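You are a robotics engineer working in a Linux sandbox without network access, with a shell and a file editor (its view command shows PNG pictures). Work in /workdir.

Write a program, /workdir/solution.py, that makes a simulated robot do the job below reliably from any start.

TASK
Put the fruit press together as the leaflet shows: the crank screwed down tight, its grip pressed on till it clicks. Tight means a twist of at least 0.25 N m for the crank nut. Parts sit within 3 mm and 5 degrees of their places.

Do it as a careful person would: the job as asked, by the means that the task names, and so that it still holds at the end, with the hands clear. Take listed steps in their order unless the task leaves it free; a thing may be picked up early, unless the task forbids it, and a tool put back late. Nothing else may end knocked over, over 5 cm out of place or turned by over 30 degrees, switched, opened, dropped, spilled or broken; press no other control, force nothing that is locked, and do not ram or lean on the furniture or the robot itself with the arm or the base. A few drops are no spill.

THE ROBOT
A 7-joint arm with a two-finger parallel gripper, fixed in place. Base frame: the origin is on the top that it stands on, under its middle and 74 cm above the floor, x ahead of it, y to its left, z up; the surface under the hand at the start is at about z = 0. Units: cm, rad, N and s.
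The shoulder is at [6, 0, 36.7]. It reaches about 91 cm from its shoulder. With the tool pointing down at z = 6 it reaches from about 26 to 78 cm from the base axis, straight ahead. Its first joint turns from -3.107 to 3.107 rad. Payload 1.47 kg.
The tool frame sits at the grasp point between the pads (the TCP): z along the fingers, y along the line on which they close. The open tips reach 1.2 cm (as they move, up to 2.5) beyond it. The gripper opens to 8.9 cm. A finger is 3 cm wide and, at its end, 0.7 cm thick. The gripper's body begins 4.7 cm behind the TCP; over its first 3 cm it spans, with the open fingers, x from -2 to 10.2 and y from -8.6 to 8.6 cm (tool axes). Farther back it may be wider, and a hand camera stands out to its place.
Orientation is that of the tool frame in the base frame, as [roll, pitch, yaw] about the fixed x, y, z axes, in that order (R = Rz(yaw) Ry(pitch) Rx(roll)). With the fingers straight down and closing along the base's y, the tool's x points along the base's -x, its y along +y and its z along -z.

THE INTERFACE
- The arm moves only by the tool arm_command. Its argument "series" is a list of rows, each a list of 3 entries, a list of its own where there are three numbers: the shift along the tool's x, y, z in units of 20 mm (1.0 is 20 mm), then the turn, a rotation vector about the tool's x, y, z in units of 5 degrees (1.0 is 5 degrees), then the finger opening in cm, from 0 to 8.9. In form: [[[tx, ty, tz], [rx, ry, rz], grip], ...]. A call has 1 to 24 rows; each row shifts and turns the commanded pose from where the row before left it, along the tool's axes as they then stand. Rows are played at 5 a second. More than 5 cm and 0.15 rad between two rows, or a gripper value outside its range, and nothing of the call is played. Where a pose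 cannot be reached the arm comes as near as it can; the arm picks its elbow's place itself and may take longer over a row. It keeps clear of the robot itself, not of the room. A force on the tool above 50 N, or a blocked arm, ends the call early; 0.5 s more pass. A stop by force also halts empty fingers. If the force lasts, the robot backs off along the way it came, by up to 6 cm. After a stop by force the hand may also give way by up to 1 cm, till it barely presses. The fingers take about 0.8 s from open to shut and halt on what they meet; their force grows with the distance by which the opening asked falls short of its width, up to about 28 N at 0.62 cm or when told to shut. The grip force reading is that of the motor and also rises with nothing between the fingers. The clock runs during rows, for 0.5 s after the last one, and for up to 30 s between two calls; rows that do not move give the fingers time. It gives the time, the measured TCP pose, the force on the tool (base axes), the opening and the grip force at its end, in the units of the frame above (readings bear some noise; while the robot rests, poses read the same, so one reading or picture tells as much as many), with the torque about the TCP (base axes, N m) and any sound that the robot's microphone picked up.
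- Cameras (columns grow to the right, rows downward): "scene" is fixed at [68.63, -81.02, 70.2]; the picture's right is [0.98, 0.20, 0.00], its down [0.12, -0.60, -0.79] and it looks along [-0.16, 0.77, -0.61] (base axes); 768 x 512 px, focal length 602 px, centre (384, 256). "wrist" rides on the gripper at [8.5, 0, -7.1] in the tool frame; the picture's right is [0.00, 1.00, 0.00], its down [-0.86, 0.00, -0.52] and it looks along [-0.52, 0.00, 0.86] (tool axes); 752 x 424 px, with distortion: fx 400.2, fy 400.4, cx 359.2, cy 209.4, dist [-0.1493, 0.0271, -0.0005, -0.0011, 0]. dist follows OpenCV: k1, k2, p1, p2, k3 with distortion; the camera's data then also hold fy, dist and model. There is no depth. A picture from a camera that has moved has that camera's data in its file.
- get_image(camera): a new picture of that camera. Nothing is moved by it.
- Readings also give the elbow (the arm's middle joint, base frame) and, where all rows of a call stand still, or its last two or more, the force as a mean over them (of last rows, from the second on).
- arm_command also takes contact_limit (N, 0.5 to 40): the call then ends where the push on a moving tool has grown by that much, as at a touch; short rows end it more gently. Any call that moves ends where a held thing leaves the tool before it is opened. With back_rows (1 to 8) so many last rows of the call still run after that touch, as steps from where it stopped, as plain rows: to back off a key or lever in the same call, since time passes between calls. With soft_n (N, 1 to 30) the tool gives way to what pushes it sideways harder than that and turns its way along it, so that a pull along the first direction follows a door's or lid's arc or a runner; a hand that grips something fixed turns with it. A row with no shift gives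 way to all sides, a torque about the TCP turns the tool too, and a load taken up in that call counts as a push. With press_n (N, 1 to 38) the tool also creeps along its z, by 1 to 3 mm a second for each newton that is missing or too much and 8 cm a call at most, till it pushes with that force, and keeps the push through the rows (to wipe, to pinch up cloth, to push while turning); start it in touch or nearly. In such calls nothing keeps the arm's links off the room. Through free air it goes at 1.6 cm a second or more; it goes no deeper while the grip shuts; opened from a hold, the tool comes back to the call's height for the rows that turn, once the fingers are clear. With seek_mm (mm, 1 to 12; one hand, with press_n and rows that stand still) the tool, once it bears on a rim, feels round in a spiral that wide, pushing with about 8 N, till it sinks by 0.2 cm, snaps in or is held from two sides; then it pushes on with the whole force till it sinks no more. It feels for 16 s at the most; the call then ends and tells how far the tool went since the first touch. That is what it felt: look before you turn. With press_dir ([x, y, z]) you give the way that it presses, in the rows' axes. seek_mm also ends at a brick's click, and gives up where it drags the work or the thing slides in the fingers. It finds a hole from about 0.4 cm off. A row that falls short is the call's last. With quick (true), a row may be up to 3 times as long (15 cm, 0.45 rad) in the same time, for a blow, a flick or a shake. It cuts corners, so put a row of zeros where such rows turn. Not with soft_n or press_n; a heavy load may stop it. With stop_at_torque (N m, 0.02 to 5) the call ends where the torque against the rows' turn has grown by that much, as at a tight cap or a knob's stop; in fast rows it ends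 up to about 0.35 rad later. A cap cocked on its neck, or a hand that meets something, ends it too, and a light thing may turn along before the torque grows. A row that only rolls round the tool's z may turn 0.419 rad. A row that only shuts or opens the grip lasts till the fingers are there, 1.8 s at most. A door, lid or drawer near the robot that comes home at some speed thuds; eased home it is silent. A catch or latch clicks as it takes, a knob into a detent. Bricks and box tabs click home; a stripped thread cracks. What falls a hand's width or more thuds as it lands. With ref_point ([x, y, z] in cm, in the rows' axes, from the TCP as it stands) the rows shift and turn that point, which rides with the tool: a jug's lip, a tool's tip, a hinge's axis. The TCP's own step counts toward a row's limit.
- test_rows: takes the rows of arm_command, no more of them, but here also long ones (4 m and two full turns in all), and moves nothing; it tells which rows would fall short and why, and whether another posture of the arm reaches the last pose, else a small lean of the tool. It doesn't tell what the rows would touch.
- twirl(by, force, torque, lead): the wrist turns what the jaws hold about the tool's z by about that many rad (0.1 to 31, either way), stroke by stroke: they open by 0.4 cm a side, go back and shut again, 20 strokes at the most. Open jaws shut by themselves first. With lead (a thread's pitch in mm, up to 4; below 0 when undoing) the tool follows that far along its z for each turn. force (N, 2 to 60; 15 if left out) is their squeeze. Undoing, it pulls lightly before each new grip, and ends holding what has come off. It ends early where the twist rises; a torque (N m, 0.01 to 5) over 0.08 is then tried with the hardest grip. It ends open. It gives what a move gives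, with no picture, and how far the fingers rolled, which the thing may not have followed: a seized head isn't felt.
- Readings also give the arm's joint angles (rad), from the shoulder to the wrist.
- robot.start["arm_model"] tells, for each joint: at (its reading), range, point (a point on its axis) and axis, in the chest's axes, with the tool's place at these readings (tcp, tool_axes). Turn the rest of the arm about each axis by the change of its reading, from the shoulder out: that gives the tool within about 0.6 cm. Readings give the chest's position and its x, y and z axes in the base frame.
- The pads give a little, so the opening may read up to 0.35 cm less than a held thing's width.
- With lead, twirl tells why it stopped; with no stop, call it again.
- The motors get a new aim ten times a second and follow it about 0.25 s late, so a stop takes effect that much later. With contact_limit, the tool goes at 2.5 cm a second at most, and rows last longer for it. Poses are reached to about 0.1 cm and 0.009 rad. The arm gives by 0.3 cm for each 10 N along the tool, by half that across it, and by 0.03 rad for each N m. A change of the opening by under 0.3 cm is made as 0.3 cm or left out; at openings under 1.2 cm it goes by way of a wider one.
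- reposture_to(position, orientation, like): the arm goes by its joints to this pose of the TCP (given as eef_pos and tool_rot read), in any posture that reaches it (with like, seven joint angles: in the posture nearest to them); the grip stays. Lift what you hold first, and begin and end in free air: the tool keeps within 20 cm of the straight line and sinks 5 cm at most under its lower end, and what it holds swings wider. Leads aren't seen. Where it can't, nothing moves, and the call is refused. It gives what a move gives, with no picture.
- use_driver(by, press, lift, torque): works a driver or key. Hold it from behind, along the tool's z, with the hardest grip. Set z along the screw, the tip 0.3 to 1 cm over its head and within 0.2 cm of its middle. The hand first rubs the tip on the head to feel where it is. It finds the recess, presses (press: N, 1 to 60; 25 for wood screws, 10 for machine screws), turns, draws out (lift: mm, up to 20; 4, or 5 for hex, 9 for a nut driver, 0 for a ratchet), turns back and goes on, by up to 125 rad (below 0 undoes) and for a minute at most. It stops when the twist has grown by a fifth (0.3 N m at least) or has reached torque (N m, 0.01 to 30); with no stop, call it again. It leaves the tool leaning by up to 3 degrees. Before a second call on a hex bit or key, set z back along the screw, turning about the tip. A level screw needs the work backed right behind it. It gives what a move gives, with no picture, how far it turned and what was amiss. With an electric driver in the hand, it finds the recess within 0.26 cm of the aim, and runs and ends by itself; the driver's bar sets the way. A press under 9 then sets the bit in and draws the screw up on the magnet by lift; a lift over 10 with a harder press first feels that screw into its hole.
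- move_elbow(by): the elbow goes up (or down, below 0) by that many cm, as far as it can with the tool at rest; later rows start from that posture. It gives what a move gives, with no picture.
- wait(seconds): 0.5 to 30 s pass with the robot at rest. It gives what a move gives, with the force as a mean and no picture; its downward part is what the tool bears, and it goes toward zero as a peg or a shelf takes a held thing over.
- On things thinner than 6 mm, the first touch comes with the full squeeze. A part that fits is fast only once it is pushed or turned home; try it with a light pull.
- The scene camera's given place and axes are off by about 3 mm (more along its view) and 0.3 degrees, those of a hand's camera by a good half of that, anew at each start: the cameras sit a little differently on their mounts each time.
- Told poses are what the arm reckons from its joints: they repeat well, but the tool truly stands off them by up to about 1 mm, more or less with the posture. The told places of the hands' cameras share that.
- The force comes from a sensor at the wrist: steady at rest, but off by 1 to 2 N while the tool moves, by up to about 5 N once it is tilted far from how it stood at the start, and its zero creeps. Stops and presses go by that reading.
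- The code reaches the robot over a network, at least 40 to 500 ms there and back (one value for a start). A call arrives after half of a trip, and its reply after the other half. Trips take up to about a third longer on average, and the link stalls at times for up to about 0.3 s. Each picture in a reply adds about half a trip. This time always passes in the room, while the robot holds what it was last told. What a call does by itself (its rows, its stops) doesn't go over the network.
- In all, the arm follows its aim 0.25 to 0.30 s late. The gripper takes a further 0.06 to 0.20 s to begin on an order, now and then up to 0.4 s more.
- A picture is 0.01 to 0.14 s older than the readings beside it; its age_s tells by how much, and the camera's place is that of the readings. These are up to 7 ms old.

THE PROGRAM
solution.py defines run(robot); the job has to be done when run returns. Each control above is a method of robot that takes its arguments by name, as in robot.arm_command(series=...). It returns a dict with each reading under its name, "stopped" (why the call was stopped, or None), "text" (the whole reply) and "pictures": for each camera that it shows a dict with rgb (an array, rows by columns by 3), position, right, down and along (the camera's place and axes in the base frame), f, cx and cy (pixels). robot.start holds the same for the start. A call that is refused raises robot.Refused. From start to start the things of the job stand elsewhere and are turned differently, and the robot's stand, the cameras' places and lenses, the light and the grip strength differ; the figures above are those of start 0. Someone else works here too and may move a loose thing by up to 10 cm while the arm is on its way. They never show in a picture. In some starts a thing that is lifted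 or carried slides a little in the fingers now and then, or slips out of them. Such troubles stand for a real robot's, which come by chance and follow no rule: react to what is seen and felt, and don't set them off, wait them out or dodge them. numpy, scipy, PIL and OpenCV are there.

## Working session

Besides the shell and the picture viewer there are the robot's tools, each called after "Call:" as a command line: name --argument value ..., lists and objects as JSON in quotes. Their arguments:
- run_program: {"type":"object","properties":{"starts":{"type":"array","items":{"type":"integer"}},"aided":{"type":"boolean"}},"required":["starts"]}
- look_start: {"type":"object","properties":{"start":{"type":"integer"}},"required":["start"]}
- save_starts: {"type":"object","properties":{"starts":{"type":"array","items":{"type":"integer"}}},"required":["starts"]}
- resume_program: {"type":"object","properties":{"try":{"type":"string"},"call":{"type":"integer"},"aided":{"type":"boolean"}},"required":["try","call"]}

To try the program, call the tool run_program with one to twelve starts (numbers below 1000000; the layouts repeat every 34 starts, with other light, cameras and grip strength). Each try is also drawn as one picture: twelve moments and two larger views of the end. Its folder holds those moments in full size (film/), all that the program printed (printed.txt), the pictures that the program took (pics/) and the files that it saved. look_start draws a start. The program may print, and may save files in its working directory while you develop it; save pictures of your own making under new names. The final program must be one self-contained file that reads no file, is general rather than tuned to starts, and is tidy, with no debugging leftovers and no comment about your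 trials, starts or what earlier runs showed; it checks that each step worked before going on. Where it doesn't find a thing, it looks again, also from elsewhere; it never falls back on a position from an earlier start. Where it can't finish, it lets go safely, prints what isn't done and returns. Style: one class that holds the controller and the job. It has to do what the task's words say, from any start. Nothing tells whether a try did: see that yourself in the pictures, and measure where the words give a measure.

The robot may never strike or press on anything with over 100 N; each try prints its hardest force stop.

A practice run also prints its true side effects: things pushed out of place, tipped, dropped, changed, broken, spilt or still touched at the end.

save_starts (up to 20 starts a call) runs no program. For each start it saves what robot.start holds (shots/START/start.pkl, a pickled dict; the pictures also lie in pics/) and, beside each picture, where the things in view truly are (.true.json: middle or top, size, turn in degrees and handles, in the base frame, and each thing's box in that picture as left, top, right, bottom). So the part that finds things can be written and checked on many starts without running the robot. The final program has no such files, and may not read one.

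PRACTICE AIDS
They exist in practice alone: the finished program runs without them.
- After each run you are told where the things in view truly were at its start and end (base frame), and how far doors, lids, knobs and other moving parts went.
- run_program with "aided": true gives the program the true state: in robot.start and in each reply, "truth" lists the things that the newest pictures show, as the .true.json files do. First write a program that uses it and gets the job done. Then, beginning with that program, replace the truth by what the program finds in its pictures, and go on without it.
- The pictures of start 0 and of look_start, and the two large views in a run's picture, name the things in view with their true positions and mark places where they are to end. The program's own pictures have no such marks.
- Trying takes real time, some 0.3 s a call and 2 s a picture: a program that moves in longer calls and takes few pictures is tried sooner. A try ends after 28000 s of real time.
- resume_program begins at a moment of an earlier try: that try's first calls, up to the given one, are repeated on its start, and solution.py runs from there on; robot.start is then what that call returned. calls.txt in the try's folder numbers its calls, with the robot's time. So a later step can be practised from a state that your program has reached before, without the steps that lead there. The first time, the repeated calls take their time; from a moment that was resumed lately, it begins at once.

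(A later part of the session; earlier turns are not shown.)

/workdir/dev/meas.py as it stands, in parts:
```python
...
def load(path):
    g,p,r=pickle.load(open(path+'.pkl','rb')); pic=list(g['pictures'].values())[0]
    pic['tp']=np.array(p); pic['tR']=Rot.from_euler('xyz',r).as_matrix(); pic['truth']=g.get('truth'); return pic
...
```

Call:
run_program --starts '[239,243,246,251,256,259]'

```text
start 239: the program ran to its end; ended at 1687 s after 944 calls; force stops 1, the hardest at 50 N; side effects: none; picture: runs/052_start239/film.png
truly, at the start (base frame, cm): oak stave middle [28.9, 30.4, 3.6], turned -41.0 degrees; oak stave middle [29.1, 17.9, 3.6], turned 140.0 degrees; oak stave middle [25.9, 39.8, 1.9], turned -112.0 degrees; oak stave middle [19.9, 38.7, 5.3], turned -128.0 degrees; oak stave middle [13.4, 29.8, 1.9], turned 135.0 degrees; oak stave middle [22.6, 31.0, 1.9], turned -126.0 degrees; oak stave middle [38.3, 14.2, 1.9], turned 35.0 degrees; oak stave middle [53.4, 18.2, 5.3], turned 46.0 degrees; slotted ring middle [54.5, -18.4, 2.0], turned -45.0 degrees; pressing plunger middle [76.9, -21.0, 7.0], turned 22.0 degrees; spacer block middle [63.9, -26.3, 2.9], turned 51.0 degrees; thrust washer middle [15.8, 8.6, 1.8], turned -32.0 degrees; crank nut middle [60.7, -9.0, 2.7], turned 126.0 degrees; crank grip middle [29.2, 9.3, 2.6], turned 154.0 degrees; press pan middle [41.5, -0.9, 11.1], turned -45.0 degrees; fruit press board middle [44.2, 1.8, 1.6], turned -45.0 degrees
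truly, at the end (base frame, cm): oak stave middle [48.0, 0.0, 10.2], turned 90.0 degrees; oak stave middle [46.4, 3.9, 10.2], turned -45.0 degrees; oak stave middle [38.6, 3.9, 10.2], turned 45.0 degrees; oak stave middle [42.5, 5.5, 10.2], turned 180.0 degrees; oak stave middle [37.0, 0.0, 10.2], turned -90.0 degrees; oak stave middle [42.5, -5.5, 10.2], turned 0.0 degrees; oak stave middle [38.6, -3.9, 10.2], turned -45.0 degrees; oak stave middle [46.3, -3.9, 10.2], turned 45.0 degrees; slotted ring middle [42.5, 0.0, 14.5], turned 45.0 degrees; pressing plunger middle [42.5, 0.0, 10.4], turned -45.0 degrees; spacer block middle [42.5, 0.1, 17.5], turned 93.0 degrees; thrust washer middle [42.5, -0.1, 19.4], turned 97.0 degrees; crank nut middle [43.8, -1.3, 22.0], turned -45.0 degrees; crank grip middle [46.8, -4.4, 24.4], turned 123.0 degrees; press pan middle [41.5, -0.9, 11.1], turned -45.0 degrees; fruit press board middle [44.2, 1.8, 1.6], turned -45.0 degrees
The press is put together.

start 243: the program ran to its end; ended at 1850 s after 1027 calls; force stops 0; side effects: none; picture: runs/052_start243/film.png
truly, at the start (base frame, cm): oak stave middle [40.2, 0.2, 6.7], turned 25.0 degrees; oak stave middle [29.8, -9.7, 1.9], turned 168.0 degrees; oak stave middle [37.6, -5.9, 1.9], turned 178.0 degrees; oak stave middle [28.5, -22.3, 1.9], turned 155.0 degrees; oak stave middle [54.9, -2.2, 0.5], turned 93.0 degrees; oak stave middle [38.3, 6.3, 1.9], turned -89.0 degrees; oak stave middle [47.2, 4.4, 1.9], turned -156.0 degrees; oak stave middle [47.8, -16.8, 1.9], turned 167.0 degrees; slotted ring middle [25.5, -56.5, 2.0], turned -90.0 degrees; pressing plunger middle [44.1, -72.0, 7.0], turned -90.0 degrees; spacer block middle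 [20.1, -68.0, 2.9], turned 17.0 degrees; thrust washer middle [19.9, -11.2, 1.8], turned 1.0 degrees; crank nut middle [37.5, -58.6, 2.7], turned 97.0 degrees; crank grip middle [19.2, -21.0, 2.6], turned -124.0 degrees; press pan middle [28.7, -35.0, 11.1], turned -90.0 degrees; fruit press board middle [32.5, -35.0, 1.6], turned -90.0 degrees
truly, at the end (base frame, cm): oak stave middle [33.9, -31.3, 10.2], turned -45.0 degrees; oak stave middle [26.2, -31.2, 10.2], turned -135.0 degrees; oak stave middle [26.1, -39.0, 10.2], turned 135.0 degrees; oak stave middle [30.1, -29.6, 10.2], turned 0.0 degrees; oak stave middle [24.5, -35.1, 10.2], turned -90.0 degrees; oak stave middle [35.5, -35.2, 10.2], turned 90.0 degrees; oak stave middle [30.0, -40.6, 10.2], turned 0.0 degrees; oak stave middle [33.9, -39.0, 10.2], turned -135.0 degrees; slotted ring middle [30.0, -35.2, 14.5], turned -45.0 degrees; pressing plunger middle [30.0, -35.2, 10.4], turned -124.0 degrees; spacer block middle [30.1, -35.1, 17.5], turned 47.0 degrees; thrust washer middle [30.0, -35.1, 19.4], turned 129.0 degrees; crank nut middle [30.5, -36.9, 22.0], turned -75.0 degrees; crank grip middle [31.6, -41.1, 24.4], turned 167.0 degrees; press pan middle [28.7, -35.1, 11.1], turned -90.0 degrees; fruit press board middle [32.5, -35.0, 1.6], turned -90.0 degrees
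The press is put together.

start 246: the program ran to its end; ended at 2205 s after 1028 calls; force stops 0; side effects: none; picture: runs/052_start246/film.png
truly, at the start (base frame, cm): oak stave middle [28.5, 9.1, 1.9], turned 179.0 degrees; oak stave middle [36.5, -5.5, 3.3], turned -82.0 degrees; oak stave middle [29.9, -2.4, 1.9], turned 176.0 degrees; oak stave middle [43.3, 0.1, 3.6], turned 95.0 degrees; oak stave middle [50.5, -4.4, 0.5], turned 180.0 degrees; oak stave middle [43.9, 11.6, 1.9], turned 93.0 degrees; oak stave middle [36.2, 0.2, 3.4], turned -72.0 degrees; oak stave middle [45.5, -35.5, 1.9], turned 174.0 degrees; slotted ring middle [25.1, -55.0, 2.0], turned 149.0 degrees; pressing plunger middle [36.4, -75.4, 6.4], turned -152.0 degrees; spacer block middle [20.5, -71.9, 2.9], turned -22.0 degrees; thrust washer middle [16.9, -12.6, 1.8], turned 21.0 degrees; crank nut middle [44.4, -53.4, 2.7], turned -69.0 degrees; crank grip middle [26.3, -16.9, 2.6], turned 68.0 degrees; press pan middle [28.7, -30.0, 11.1], turned -90.0 degrees; fruit press board middle [32.5, -30.0, 1.6], turned -90.0 degrees
truly, at the end (base frame, cm): oak stave middle [33.9, -33.9, 10.2], turned -135.0 degrees; oak stave middle [35.5, -30.1, 10.2], turned -90.0 degrees; oak stave middle [24.5, -30.0, 10.2], turned 89.0 degrees; oak stave middle [33.9, -26.2, 10.2], turned 135.0 degrees; oak stave middle [26.1, -33.9, 10.2], turned 135.0 degrees; oak stave middle [30.1, -24.6, 10.2], turned 180.0 degrees; oak stave middle [26.1, -26.1, 10.2], turned -135.0 degrees; oak stave middle [30.0, -35.5, 10.2], turned -180.0 degrees; slotted ring middle [30.0, -30.1, 14.5], turned -135.0 degrees; pressing plunger middle [29.9, -30.1, 10.4], turned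 -176.0 degrees; spacer block middle [30.0, -30.0, 17.5], turned -41.0 degrees; thrust washer middle [30.0, -29.9, 19.4], turned -97.0 degrees; crank nut middle [29.5, -28.2, 22.0], turned 106.0 degrees; crank grip middle [28.3, -24.1, 24.4], turned 70.0 degrees; press pan middle [28.7, -30.0, 11.1], turned -90.0 degrees; fruit press board middle [32.5, -30.0, 1.6], turned -90.0 degrees
The press is put together.

start 251: the program ran to its end; ended at 2014 s after 1128 calls; force stops 0; side effects: none; picture: runs/052_start251/film.png
truly, at the start (base frame, cm): oak stave middle [46.9, 5.0, 1.9], turned 180.0 degrees; oak stave middle [37.6, -12.2, 2.6], turned -8.0 degrees; oak stave middle [27.1, -10.2, 2.9], turned -45.0 degrees; oak stave middle [43.9, 11.4, 3.1], turned -108.0 degrees; oak stave middle [40.0, 3.4, 1.9], turned 175.0 degrees; oak stave middle [28.3, -11.3, 1.9], turned 20.0 degrees; oak stave middle [35.9, -17.2, 1.9], turned 121.0 degrees; oak stave middle [51.6, -12.7, 5.3], turned 57.0 degrees; slotted ring middle [26.2, -52.9, 2.0], turned -136.0 degrees; pressing plunger middle [35.8, -74.8, 6.5], turned -42.0 degrees; spacer block middle [20.6, -69.5, 2.9], turned -50.0 degrees; thrust washer middle [17.3, -8.0, 1.8], turned 145.0 degrees; crank nut middle [45.9, -44.1, 2.7], turned 100.0 degrees; crank grip middle [26.2, 0.2, 2.6], turned 119.0 degrees; press pan middle [28.7, -30.0, 11.1], turned -90.0 degrees; fruit press board middle [32.5, -30.0, 1.6], turned -90.0 degrees
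truly, at the end (base frame, cm): oak stave middle [26.1, -33.9, 10.2], turned -45.0 degrees; oak stave middle [30.1, -24.5, 10.2], turned -1.0 degrees; oak stave middle [35.5, -30.1, 10.2], turned -90.0 degrees; oak stave middle [33.9, -34.0, 10.2], turned 45.0 degrees; oak stave middle [26.1, -26.1, 10.2], turned 45.0 degrees; oak stave middle [30.0, -35.5, 10.2], turned 1.0 degrees; oak stave middle [24.5, -30.0, 10.2], turned 90.0 degrees; oak stave middle [33.9, -26.2, 10.2], turned -45.0 degrees; slotted ring middle [30.0, -30.1, 14.5], turned -135.0 degrees; pressing plunger middle [30.0, -30.0, 10.4], turned -101.0 degrees; spacer block middle [30.0, -30.1, 17.5], turned 15.0 degrees; thrust washer middle [30.1, -30.0, 19.4], turned -158.0 degrees; crank nut middle [30.4, -31.9, 22.0], turned -77.0 degrees; crank grip middle [31.4, -36.1, 24.4], turned -176.0 degrees; press pan middle [28.7, -30.0, 11.1], turned -90.0 degrees; fruit press board middle [32.5, -30.0, 1.6], turned -90.0 degrees
The press is put together.

start 256: the program ran to its end; ended at 2139 s after 1229 calls; force stops 0; side effects: none; picture: runs/052_start256/film.png
truly, at the start (base frame, cm): oak stave middle [21.8, 30.5, 6.7], turned -75.0 degrees; oak stave middle [24.6, 20.6, 3.4], turned 131.0 degrees; oak stave middle [40.4, 31.4, 0.5], turned 42.0 degrees; oak stave middle [29.7, 37.8, 1.9], turned 29.0 degrees; oak stave middle [25.3, 26.1, 3.4], turned 135.0 degrees; oak stave middle [36.9, 17.2, 1.9], turned -160.0 degrees; oak stave middle [31.4, 5.2, 1.9], turned 161.0 degrees; oak stave middle [49.9, 12.6, 1.9], turned -151.0 degrees; slotted ring middle [56.0, -18.4, 2.0], turned -11.0 degrees; pressing plunger middle [81.0, -23.9, 6.6], turned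 -83.0 degrees; spacer block middle [59.5, -35.5, 2.9], turned 110.0 degrees; crank nut middle [64.8, -1.4, 2.7], turned 134.0 degrees; crank grip middle [26.2, 3.8, 2.6], turned -138.0 degrees; press pan middle [41.5, -0.9, 11.1], turned -45.0 degrees; fruit press board middle [44.2, 1.8, 1.6], turned -45.0 degrees
truly, at the end (base frame, cm): oak stave middle [42.5, 5.5, 10.2], turned 180.0 degrees; oak stave middle [46.3, -3.9, 10.2], turned -134.0 degrees; oak stave middle [42.5, -5.5, 10.2], turned 0.0 degrees; oak stave middle [46.4, 3.9, 10.2], turned 135.0 degrees; oak stave middle [38.6, -3.9, 10.2], turned -45.0 degrees; oak stave middle [38.6, 3.9, 10.2], turned 45.0 degrees; oak stave middle [48.0, 0.0, 10.2], turned -90.0 degrees; oak stave middle [36.9, 0.0, 10.2], turned -90.0 degrees; slotted ring middle [42.5, 0.0, 14.5], turned 90.0 degrees; pressing plunger middle [42.5, -0.1, 10.4], turned -142.0 degrees; spacer block middle [42.4, 0.1, 17.5], turned 172.0 degrees; thrust washer middle [42.4, 0.0, 19.4], turned -166.0 degrees; crank nut middle [43.8, -1.3, 22.0], turned -43.0 degrees; crank grip middle [47.0, -4.2, 24.4], turned 134.0 degrees; press pan middle [41.5, -0.9, 11.1], turned -45.0 degrees; fruit press board middle [44.2, 1.8, 1.6], turned -45.0 degrees
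The press is put together.

start 259: the program ran to its end; ended at 2347 s after 1108 calls; force stops 0; side effects: none; picture: runs/052_start259/film.png
truly, at the start (base frame, cm): oak stave middle [38.5, 10.8, 1.9], turned 167.0 degrees; oak stave middle [53.6, 17.1, 0.5], turned -33.0 degrees; oak stave middle [38.9, -7.4, 1.9], turned 156.0 degrees; oak stave middle [37.1, -2.0, 2.9], turned 164.0 degrees; oak stave middle [48.0, -2.5, 1.9], turned 12.0 degrees; oak stave middle [33.5, -17.1, 1.9], turned -90.0 degrees; oak stave middle [29.4, -8.2, 1.9], turned 19.0 degrees; oak stave middle [45.7, -18.4, 1.9], turned -36.0 degrees; slotted ring middle [14.1, -50.7, 1.6], turned -158.0 degrees; pressing plunger middle [43.5, -69.5, 7.0], turned -1.0 degrees; spacer block middle [23.3, -66.5, 2.9], turned -157.0 degrees; thrust washer middle [20.8, -9.1, 1.8], turned 86.0 degrees; crank nut middle [31.9, -57.4, 2.7], turned 0.0 degrees; crank grip middle [25.7, 5.8, 2.6], turned -154.0 degrees; press pan middle [28.7, -30.0, 11.1], turned -90.0 degrees; fruit press board middle [32.5, -30.0, 1.6], turned -90.0 degrees
truly, at the end (base frame, cm): oak stave middle [35.5, -30.1, 10.2], turned 90.0 degrees; oak stave middle [33.9, -33.9, 10.2], turned -135.0 degrees; oak stave middle [24.5, -30.0, 10.2], turned 90.0 degrees; oak stave middle [30.0, -24.6, 10.2], turned 180.0 degrees; oak stave middle [26.1, -26.2, 10.2], turned 45.0 degrees; oak stave middle [26.1, -33.9, 10.2], turned -45.0 degrees; oak stave middle [30.0, -35.5, 10.2], turned 0.0 degrees; oak stave middle [33.9, -26.2, 10.2], turned -45.0 degrees; slotted ring middle [30.0, -30.1, 14.5], turned -135.0 degrees; pressing plunger middle [30.1, -30.1, 10.4], turned 78.0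 degrees; spacer block middle [29.9, -30.0, 17.5], turned 156.0 degrees; thrust washer middle [30.0, -30.0, 19.4], turned -107.0 degrees; crank nut middle [28.3, -29.1, 22.0], turned 151.0 degrees; crank grip middle [24.6, -27.0, 24.4], turned 174.0 degrees; press pan middle [28.7, -30.0, 11.1], turned -90.0 degrees; fruit press board middle [32.5, -30.0, 1.6], turned -90.0 degrees
The press is put together.
```

```bash
cd /workdir && md5sum solution.py dev/final_052.py && ls runs | tail -12 && cat runs/052_start239/printed.txt && grep -n -i "force" runs/052_start239/calls.txt | head -40
```

```text
3ed213218a9faa675b5c7b462d7d365f  solution.py
3ed213218a9faa675b5c7b462d7d365f  dev/final_052.py
049_start206
049_start207
049_start215
049_start228
050_start205
051_start205
052_start239
052_start243
052_start246
052_start251
052_start256
052_start259
The press is put together.
```

```bash
cd /workdir && ls runs/052_start239 && wc -l runs/052_start239/calls.txt && head -30 runs/052_start239/calls.txt | cut -c1-220 && grep -n -i -E "stop|50" runs/052_start239/calls.txt | cut -c1-220 | head -40
```

```text
calls.txt
film
film.png
pics
printed.txt
solution.py
941 runs/052_start239/calls.txt
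1 1.8 s arm_command
2 3.7 s reposture_to
3 5.2 s reposture_to
4 7.1 s reposture_to
5 9.1 s reposture_to
6 11.0 s reposture_to
7 13.2 s reposture_to
8 13.4 s get_image
9 13.7 s get_image
10 16.7 s reposture_to
11 16.9 s get_image
12 18.9 s reposture_to
13 20.8 s reposture_to
14 22.7 s reposture_to
15 22.9 s get_image
16 25.0 s reposture_to
17 26.9 s reposture_to
18 28.9 s reposture_to
19 30.9 s reposture_to
20 32.0 s reposture_to
21 32.2 s get_image
22 33.5 s reposture_to
23 35.3 s reposture_to
24 37.8 s reposture_to
25 40.2 s reposture_to
26 40.4 s get_image
27 41.9 s reposture_to
28 43.9 s reposture_to
29 45.7 s reposture_to
30 46.1 s get_image
32:32 50.1 s get_image
50:50 87.5 s reposture_to
82:82 150.0 s get_image
143:143 250.1 s reposture_to
150:150 264.9 s arm_command
250:250 435.5 s arm_command
259:259 450.2 s reposture_to
286:286 504.6 s arm_command
287:287 506.2 s arm_command
288:288 507.1 s arm_command
289:289 508.4 s arm_command
290:290 509.4 s arm_command
350:350 606.0 s reposture_to
376:376 650.7 s arm_command
450:450 786.1 s reposture_to
500:500 872.7 s arm_command
501:501 874.4 s arm_command
502:502 876.5 s arm_command
503:503 878.7 s arm_command
504:504 880.5 s arm_command
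505:505 880.6 s get_image
506:506 882.5 s reposture_to
507:507 884.0 s reposture_to
508:508 885.6 s reposture_to
509:509 887.5 s reposture_to
541:541 950.9 s reposture_to
550:550 968.7 s reposture_to
597:597 1050.5 s arm_command
650:650 1138.7 s get_image
732:732 1350.6 s arm_command
750:750 1396.2 s arm_command
820:820 1500.3 s reposture_to
821:821 1501.7 s reposture_to
822:822 1502.9 s reposture_to
823:823 1504.1 s reposture_to
824:824 1505.5 s reposture_to
825:825 1507.2 s reposture_to
826:826 1507.4 s get_image
827:827 1508.7 s arm_command
850:850 1544.3 s reposture_to
```

View /workdir/runs/052_start239/film.png

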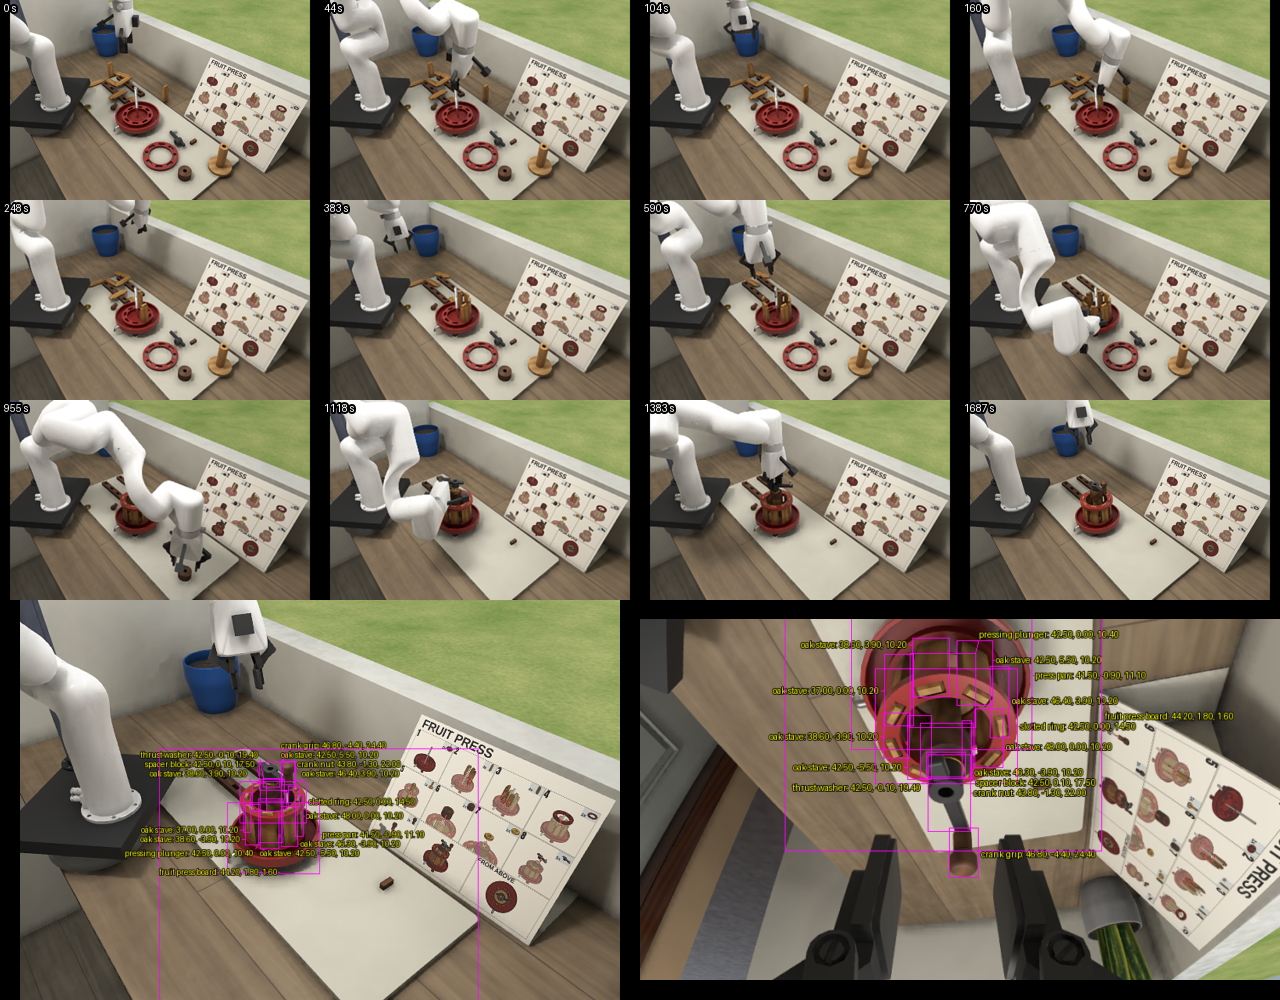

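```bash
cd /workdir && for s in 239 243 246 251 256 259; do echo $s $(wc -l < runs/052_start$s/calls.txt) $(tail -1 runs/052_start$s/calls.txt) $(ls runs/052_start$s/pics | wc -l); done; ls runs/052_start239/pics | head -20
```

```text
239 941 941 1687.3 s arm_command 336
243 1019 1019 1849.7 s arm_command 358
246 1023 1023 2204.3 s arm_command 354
251 1124 1124 2013.6 s arm_command 386
256 1223 1223 2139.0 s arm_command 442
259 1103 1103 2346.5 s arm_command 376
000_scene.json
000_scene.png
000_wrist.json
000_wrist.png
010_wrist.json
010_wrist.png
011_scene.json
011_scene.png
013_wrist.json
013_wrist.png
018_wrist.json
018_wrist.png
026_wrist.json
026_wrist.png
032_wrist.json
032_wrist.png
037_wrist.json
037_wrist.png
040_wrist.json
040_wrist.png
```

```bash
cd /workdir && ls runs/052_start239/film; python3 - <<'E'
from PIL import Image
import glob
fs=sorted(glob.glob('runs/052_start239/film/*'))
a=Image.open('runs/052_start239/pics/000_scene.png'); b=Image.open(fs[-1])
print(a.size,b.size,fs[-1])
W=Image.new('RGB',(1200,600))
W.paste(a.crop((330,260,630,560)).resize((600,600),Image.LANCZOS),(0,0))
W.paste(b.crop((330,260,630,560)).resize((600,600),Image.LANCZOS),(600,0))
W.save('dev/a.png')
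E
python3 - <<'E'
import json,glob
for s in (1000,1001,1021,1055):
    f=glob.glob(f'/workdir/shots/{s}/pics/*scene.true.json')
    if f:
        d=json.load(open(f[0]))
        L=d if isinstance(d,list) else d.get('things',d)
        print(s,s%34,[x['name'] for x in L] if isinstance(L,list) else list(L))
E
echo $((239%34))
```

```text
00_0s.png
01_44s.png
02_104s.png
03_160s.png
04_248s.png
05_383s.png
06_590s.png
07_770s.png
08_955s.png
09_1118s.png
10_1383s.png
11_1687s.png
(768, 512) (640, 400) runs/052_start239/film/11_1687s.png
1000 14 ['oak stave', 'oak stave', 'oak stave', 'oak stave', 'oak stave', 'oak stave', 'oak stave', 'oak stave', 'slotted ring', 'pressing plunger', 'spacer block', 'thrust washer', 'crank nut', 'crank grip', 'press pan', 'fruit press board']
1001 15 ['oak stave', 'oak stave', 'oak stave', 'oak stave', 'oak stave', 'oak stave', 'oak stave', 'oak stave', 'slotted ring', 'pressing plunger', 'spacer block', 'thrust washer', 'crank nut', 'crank grip', 'press pan', 'fruit press board']
1021 1 ['oak stave', 'oak stave', 'oak stave', 'oak stave', 'oak stave', 'oak stave', 'oak stave', 'oak stave', 'slotted ring', 'pressing plunger', 'spacer block', 'thrust washer', 'crank nut', 'crank grip']
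1055 1 ['oak stave', 'oak stave', 'oak stave', 'oak stave', 'oak stave', 'oak stave', 'oak stave', 'oak stave', 'slotted ring', 'pressing plunger', 'spacer block', 'thrust washer', 'crank nut', 'crank grip', 'press pan', 'fruit press board']
1
```

View /workdir/dev/a.png

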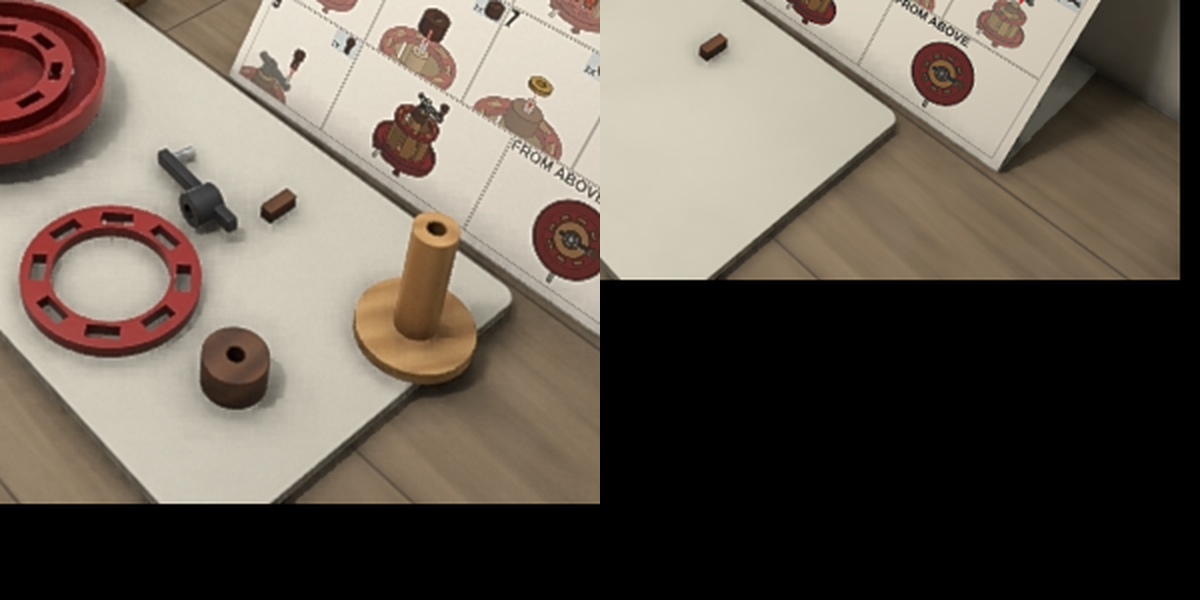

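Call:
run_program --starts '[264,265,266,267,268,270]'

```text
start 264: the program ran to its end; ended at 1849 s after 1128 calls; force stops 0; side effects: none; picture: runs/053_start264/film.png
truly, at the start (base frame, cm): oak stave middle [36.3, 0.3, 3.5], turned -76.0 degrees; oak stave middle [37.8, 6.6, 1.9], turned 173.0 degrees; oak stave middle [34.5, -19.2, 5.4], turned -18.0 degrees; oak stave middle [49.9, 6.5, 5.3], turned -52.0 degrees; oak stave middle [29.3, -11.1, 1.9], turned -13.0 degrees; oak stave middle [29.5, 3.2, 1.9], turned -19.0 degrees; oak stave middle [33.1, 12.8, 1.6], turned -59.0 degrees; oak stave middle [52.6, -18.0, 5.3], turned -179.0 degrees; slotted ring middle [25.5, -51.5, 2.0], turned -90.0 degrees; pressing plunger middle [37.6, -67.9, 7.0], turned -128.0 degrees; spacer block middle [17.1, -67.4, 2.9], turned -146.0 degrees; thrust washer middle [19.5, -15.3, 1.8], turned -167.0 degrees; crank nut middle [39.2, -51.9, 2.7], turned 8.0 degrees; crank grip middle [20.0, -7.3, 2.6], turned 127.0 degrees; press pan middle [28.7, -30.0, 11.1], turned -90.0 degrees; fruit press board middle [32.5, -30.0, 1.6], turned -90.0 degrees
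truly, at the end (base frame, cm): oak stave middle [34.0, -33.9, 10.2], turned -135.0 degrees; oak stave middle [24.6, -30.0, 10.2], turned -90.0 degrees; oak stave middle [30.1, -35.5, 10.2], turned 180.0 degrees; oak stave middle [35.6, -30.0, 10.2], turned 90.0 degrees; oak stave middle [26.2, -33.9, 10.2], turned -45.0 degrees; oak stave middle [26.3, -26.1, 10.2], turned -135.0 degrees; oak stave middle [30.1, -24.5, 10.2], turned 180.0 degrees; oak stave middle [34.0, -26.2, 10.2], turned -45.0 degrees; slotted ring middle [30.1, -30.0, 14.5], turned -90.0 degrees; pressing plunger middle [30.0, -30.0, 10.4], turned -44.0 degrees; spacer block middle [30.1, -29.9, 17.5], turned -73.0 degrees; thrust washer middle [30.1, -29.9, 19.4], turned -37.0 degrees; crank nut middle [29.1, -28.4, 22.0], turned 120.0 degrees; crank grip middle [27.0, -24.6, 24.4], turned -173.0 degrees; press pan middle [28.8, -30.0, 11.1], turned -90.0 degrees; fruit press board middle [32.5, -30.0, 1.6], turned -90.0 degrees
The press is put together.

start 265: the program ran to its end; ended at 1910 s after 947 calls; force stops 0; side effects: none; picture: runs/053_start265/film.png
truly, at the start (base frame, cm): oak stave middle [25.7, 14.2, 1.9], turned -139.0 degrees; oak stave middle [37.2, 35.8, 1.3], turned -96.0 degrees; oak stave middle [24.7, 40.1, 1.9], turned -74.0 degrees; oak stave middle [31.8, 28.4, 3.6], turned -45.0 degrees; oak stave middle [27.0, 31.2, 3.4], turned 167.0 degrees; oak stave middle [18.5, 18.3, 1.9], turned -9.0 degrees; oak stave middle [19.6, 33.0, 1.9], turned -104.0 degrees; oak stave middle [49.4, 13.0, 1.9], turned 34.0 degrees; slotted ring middle [50.9, -23.1, 2.0], turned 61.0 degrees; pressing plunger middle [78.5, -19.9, 7.0], turned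 111.0 degrees; spacer block middle [66.4, -32.7, 2.9], turned -33.0 degrees; thrust washer middle [17.7, 2.5, 0.4], turned 146.0 degrees; crank nut middle [62.3, -8.4, 2.7], turned 107.0 degrees; crank grip middle [13.9, 23.0, 2.6], turned -131.0 degrees; press pan middle [41.5, -0.9, 11.1], turned -45.0 degrees; fruit press board middle [44.2, 1.8, 1.6], turned -45.0 degrees
truly, at the end (base frame, cm): oak stave middle [46.3, -3.9, 10.2], turned -135.0 degrees; oak stave middle [47.8, -0.1, 10.2], turned -90.0 degrees; oak stave middle [38.5, 3.9, 10.2], turned 45.0 degrees; oak stave middle [42.4, 5.4, 10.2], turned 0.0 degrees; oak stave middle [46.3, 3.8, 10.2], turned -45.0 degrees; oak stave middle [38.5, -3.9, 10.2], turned -45.0 degrees; oak stave middle [36.9, 0.0, 10.2], turned -90.0 degrees; oak stave middle [42.4, -5.5, 10.2], turned 180.0 degrees; slotted ring middle [42.4, -0.1, 14.5], turned 135.0 degrees; pressing plunger middle [42.3, -0.1, 10.4], turned 59.0 degrees; spacer block middle [42.4, 0.0, 17.5], turned -8.0 degrees; thrust washer middle [42.5, 0.0, 19.4], turned -132.0 degrees; crank nut middle [43.7, -1.4, 22.0], turned -44.0 degrees; crank grip middle [46.9, -4.3, 24.4], turned -148.0 degrees; press pan middle [41.4, -1.0, 11.1], turned -45.0 degrees; fruit press board middle [44.2, 1.8, 1.6], turned -45.0 degrees
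The press is put together.

start 266: the program ran to its end; ended at 2044 s after 1152 calls; force stops 0; side effects: none; picture: runs/053_start266/film.png
truly, at the start (base frame, cm): oak stave middle [50.6, -1.1, 0.5], turned -173.0 degrees; oak stave middle [29.6, -12.6, 1.9], turned 176.0 degrees; oak stave middle [41.4, -3.6, 3.4], turned 73.0 degrees; oak stave middle [37.2, -16.2, 3.1], turned -35.0 degrees; oak stave middle [30.2, -1.4, 1.9], turned -29.0 degrees; oak stave middle [49.6, -8.7, 1.6], turned -140.0 degrees; oak stave middle [26.7, -19.2, 3.1], turned -6.0 degrees; oak stave middle [47.8, -33.3, 1.9], turned -22.0 degrees; slotted ring middle [15.6, -61.2, 1.8], turned 178.0 degrees; pressing plunger middle [39.2, -69.9, 7.0], turned 48.0 degrees; spacer block middle [21.4, -74.3, 2.9], turned 120.0 degrees; thrust washer middle [15.1, -26.2, 1.1], turned 3.0 degrees; crank nut middle [38.9, -57.1, 2.7], turned 2.0 degrees; crank grip middle [13.4, -15.6, 1.2], turned -123.0 degrees; press pan middle [28.7, -40.0, 11.1], turned -90.0 degrees; fruit press board middle [32.5, -40.0, 1.6], turned -90.0 degrees
truly, at the end (base frame, cm): oak stave middle [26.0, -43.9, 10.2], turned -45.0 degrees; oak stave middle [24.5, -39.9, 10.2], turned 90.0 degrees; oak stave middle [35.4, -40.0, 10.2], turned -90.0 degrees; oak stave middle [33.8, -36.1, 10.2], turned -45.0 degrees; oak stave middle [26.1, -36.1, 10.2], turned 45.0 degrees; oak stave middle [33.8, -43.9, 10.2], turned 45.0 degrees; oak stave middle [29.9, -34.5, 10.2], turned 180.0 degrees; oak stave middle [29.9, -45.5, 10.2], turned 0.0 degrees; slotted ring middle [29.9, -39.9, 14.5], turned -90.0 degrees; pressing plunger middle [29.9, -40.0, 10.4], turned 46.0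 degrees; spacer block middle [30.0, -40.0, 17.5], turned 137.0 degrees; thrust washer middle [29.9, -40.0, 19.4], turned 55.0 degrees; crank nut middle [29.0, -38.4, 22.0], turned 120.0 degrees; crank grip middle [26.9, -34.6, 24.4], turned 58.0 degrees; press pan middle [28.6, -40.0, 11.1], turned -90.0 degrees; fruit press board middle [32.5, -40.0, 1.6], turned -90.0 degrees
The press is put together.

start 267: the program ran to its end; ended at 2010 s after 1036 calls; force stops 0; side effects: none; picture: runs/053_start267/film.png
truly, at the start (base frame, cm): oak stave middle [71.7, 14.4, 6.7], turned -160.0 degrees; oak stave middle [76.3, 21.2, 1.9], turned 139.0 degrees; oak stave middle [57.2, 12.7, 2.9], turned 135.0 degrees; oak stave middle [64.0, 25.0, 1.9], turned -171.0 degrees; oak stave middle [79.9, 12.6, 2.5], turned -143.0 degrees; oak stave middle [60.5, 23.9, 2.6], turned -56.0 degrees; oak stave middle [51.8, 16.9, 3.1], turned 137.0 degrees; oak stave middle [55.4, 3.7, 1.9], turned -124.0 degrees; slotted ring middle [23.1, -10.6, 2.0], turned -133.0 degrees; pressing plunger middle [22.2, -32.2, 7.0], turned -74.0 degrees; spacer block middle [17.1, -21.5, 2.9], turned -116.0 degrees; thrust washer middle [46.3, 22.7, 1.8], turned 86.0 degrees; crank nut middle [34.4, -19.2, 2.7], turned 54.0 degrees; crank grip middle [47.8, 13.2, 2.6], turned 115.0 degrees; fruit press leaflet middle [43.5, -40.6, 13.3], turned -135.0 degrees; press pan middle [41.5, 0.9, 11.1], turned -135.0 degrees
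truly, at the end (base frame, cm): oak stave middle [38.6, -3.9, 10.2], turned -45.0 degrees; oak stave middle [42.5, 5.4, 10.2], turned 180.0 degrees; oak stave middle [46.3, 3.8, 10.2], turned 135.0 degrees; oak stave middle [48.0, -0.1, 10.2], turned 90.0 degrees; oak stave middle [38.6, 3.9, 10.2], turned 45.0 degrees; oak stave middle [46.4, -3.9, 10.2], turned -135.0 degrees; oak stave middle [37.0, 0.0, 10.2], turned 90.0 degrees; oak stave middle [42.5, -5.5, 10.2], turned 0.0 degrees; slotted ring middle [42.5, -0.1, 14.5], turned -135.0 degrees; pressing plunger middle [42.6, 0.0, 10.4], turned -15.0 degrees; spacer block middle [42.4, 0.0, 17.5], turned 45.0 degrees; thrust washer middle [42.4, 0.0, 19.4], turned 42.0 degrees; crank nut middle [43.5, -1.6, 22.0], turned -57.0 degrees; crank grip middle [45.9, -5.2, 24.4], turned 112.0 degrees; press pan middle [41.5, 0.9, 11.1], turned -135.0 degrees; fruit press board middle [44.2, -1.8, 1.6], turned -135.0 degrees
The press is put together.

start 268: the program ran to its end; ended at 2020 s after 1140 calls; force stops 0; side effects: none; picture: runs/053_start268/film.png
truly, at the start (base frame, cm): oak stave middle [36.3, 64.8, 3.4], turned -95.0 degrees; oak stave middle [31.2, 71.3, 6.7], turned 24.0 degrees; oak stave middle [46.1, 70.8, 1.9], turned -123.0 degrees; oak stave middle [30.1, 64.3, 1.9], turned -170.0 degrees; oak stave middle [48.0, 59.6, 1.9], turned -7.0 degrees; oak stave middle [37.8, 42.8, 1.9], turned 102.0 degrees; oak stave middle [29.1, 47.2, 1.9], turned -170.0 degrees; oak stave middle [50.0, 40.6, 5.3], turned -108.0 degrees; slotted ring middle [25.5, 8.5, 2.0], turned -90.0 degrees; pressing plunger middle [35.0, -9.0, 7.0], turned -140.0 degrees; spacer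 block middle [21.4, -9.8, 2.9], turned -34.0 degrees; thrust washer middle [17.7, 51.1, 1.8], turned -126.0 degrees; crank nut middle [45.0, 19.3, 2.7], turned 76.0 degrees; crank grip middle [25.3, 56.8, 2.6], turned 134.0 degrees; press pan middle [28.7, 30.0, 11.1], turned -90.0 degrees; fruit press leaflet middle [59.8, 2.3, 13.3], turned -90.0 degrees
truly, at the end (base frame, cm): oak stave middle [33.9, 33.9, 10.2], turned -45.0 degrees; oak stave middle [29.9, 24.6, 10.2], turned 180.0 degrees; oak stave middle [30.0, 35.5, 10.2], turned 0.0 degrees; oak stave middle [26.1, 33.9, 10.2], turned -135.0 degrees; oak stave middle [24.5, 30.1, 10.2], turned 90.0 degrees; oak stave middle [35.5, 30.1, 10.2], turned -90.0 degrees; oak stave middle [26.1, 26.2, 10.2], turned 135.0 degrees; oak stave middle [33.9, 26.2, 10.2], turned 45.0 degrees; slotted ring middle [30.0, 30.1, 14.5], turned -135.0 degrees; pressing plunger middle [30.0, 30.0, 10.4], turned -46.0 degrees; spacer block middle [30.0, 30.1, 17.5], turned -149.0 degrees; thrust washer middle [30.0, 30.1, 19.4], turned -144.0 degrees; crank nut middle [29.6, 28.2, 22.0], turned -103.0 degrees; crank grip middle [28.6, 24.0, 24.4], turned 119.0 degrees; press pan middle [28.7, 30.0, 11.1], turned -90.0 degrees; fruit press board middle [32.5, 30.0, 1.6], turned -90.0 degrees
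The press is put together.

start 270: the program ran to its end; ended at 2376 s after 1145 calls; force stops 0; side effects: none; picture: runs/053_start270/film.png
truly, at the start (base frame, cm): oak stave middle [21.5, 36.6, 1.9], turned -38.0 degrees; oak stave middle [33.4, 9.3, 1.9], turned -108.0 degrees; oak stave middle [36.8, 30.0, 1.9], turned -144.0 degrees; oak stave middle [20.1, 14.9, 1.9], turned -55.0 degrees; oak stave middle [8.6, 36.3, 0.5], turned -115.0 degrees; oak stave middle [18.3, 22.7, 1.9], turned 47.0 degrees; oak stave middle [28.0, 26.9, 1.9], turned -156.0 degrees; oak stave middle [59.3, 14.7, 5.3], turned -128.0 degrees; slotted ring middle [57.1, -19.8, 2.0], turned -123.0 degrees; pressing plunger middle [73.5, -25.8, 7.0], turned 167.0 degrees; spacer block middle [67.2, -36.5, 2.4], turned -106.0 degrees; thrust washer middle [18.4, 3.8, 1.3], turned 14.0 degrees; crank nut middle [69.8, -11.2, 2.7], turned -162.0 degrees; crank grip middle [19.0, 9.9, 2.6], turned 161.0 degrees; press pan middle [41.5, -0.9, 11.1], turned -45.0 degrees; fruit press board middle [44.2, 1.8, 1.6], turned -45.0 degrees
truly, at the end (base frame, cm): oak stave middle [48.0, 0.0, 10.2], turned 90.0 degrees; oak stave middle [42.4, -5.6, 10.2], turned -180.0 degrees; oak stave middle [38.5, 3.8, 10.2], turned -134.0 degrees; oak stave middle [46.3, 3.9, 10.2], turned 136.0 degrees; oak stave middle [38.6, -3.9, 10.2], turned -44.0 degrees; oak stave middle [46.3, -3.9, 10.2], turned 44.0 degrees; oak stave middle [36.9, 0.0, 10.2], turned 90.0 degrees; oak stave middle [42.4, 5.4, 10.2], turned 0.0 degrees; slotted ring middle [42.4, 0.0, 14.5], turned -180.0 degrees; pressing plunger middle [42.4, -0.1, 10.4], turned 113.0 degrees; spacer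 block middle [42.4, 0.0, 17.5], turned -144.0 degrees; thrust washer middle [42.5, -0.1, 19.4], turned -93.0 degrees; crank nut middle [40.5, -0.1, 22.0], turned -178.0 degrees; crank grip middle [36.2, -0.2, 24.4], turned 14.0 degrees; press pan middle [41.5, -1.0, 11.1], turned -45.0 degrees; fruit press board middle [44.2, 1.8, 1.6], turned -45.0 degrees
The press is put together.
```

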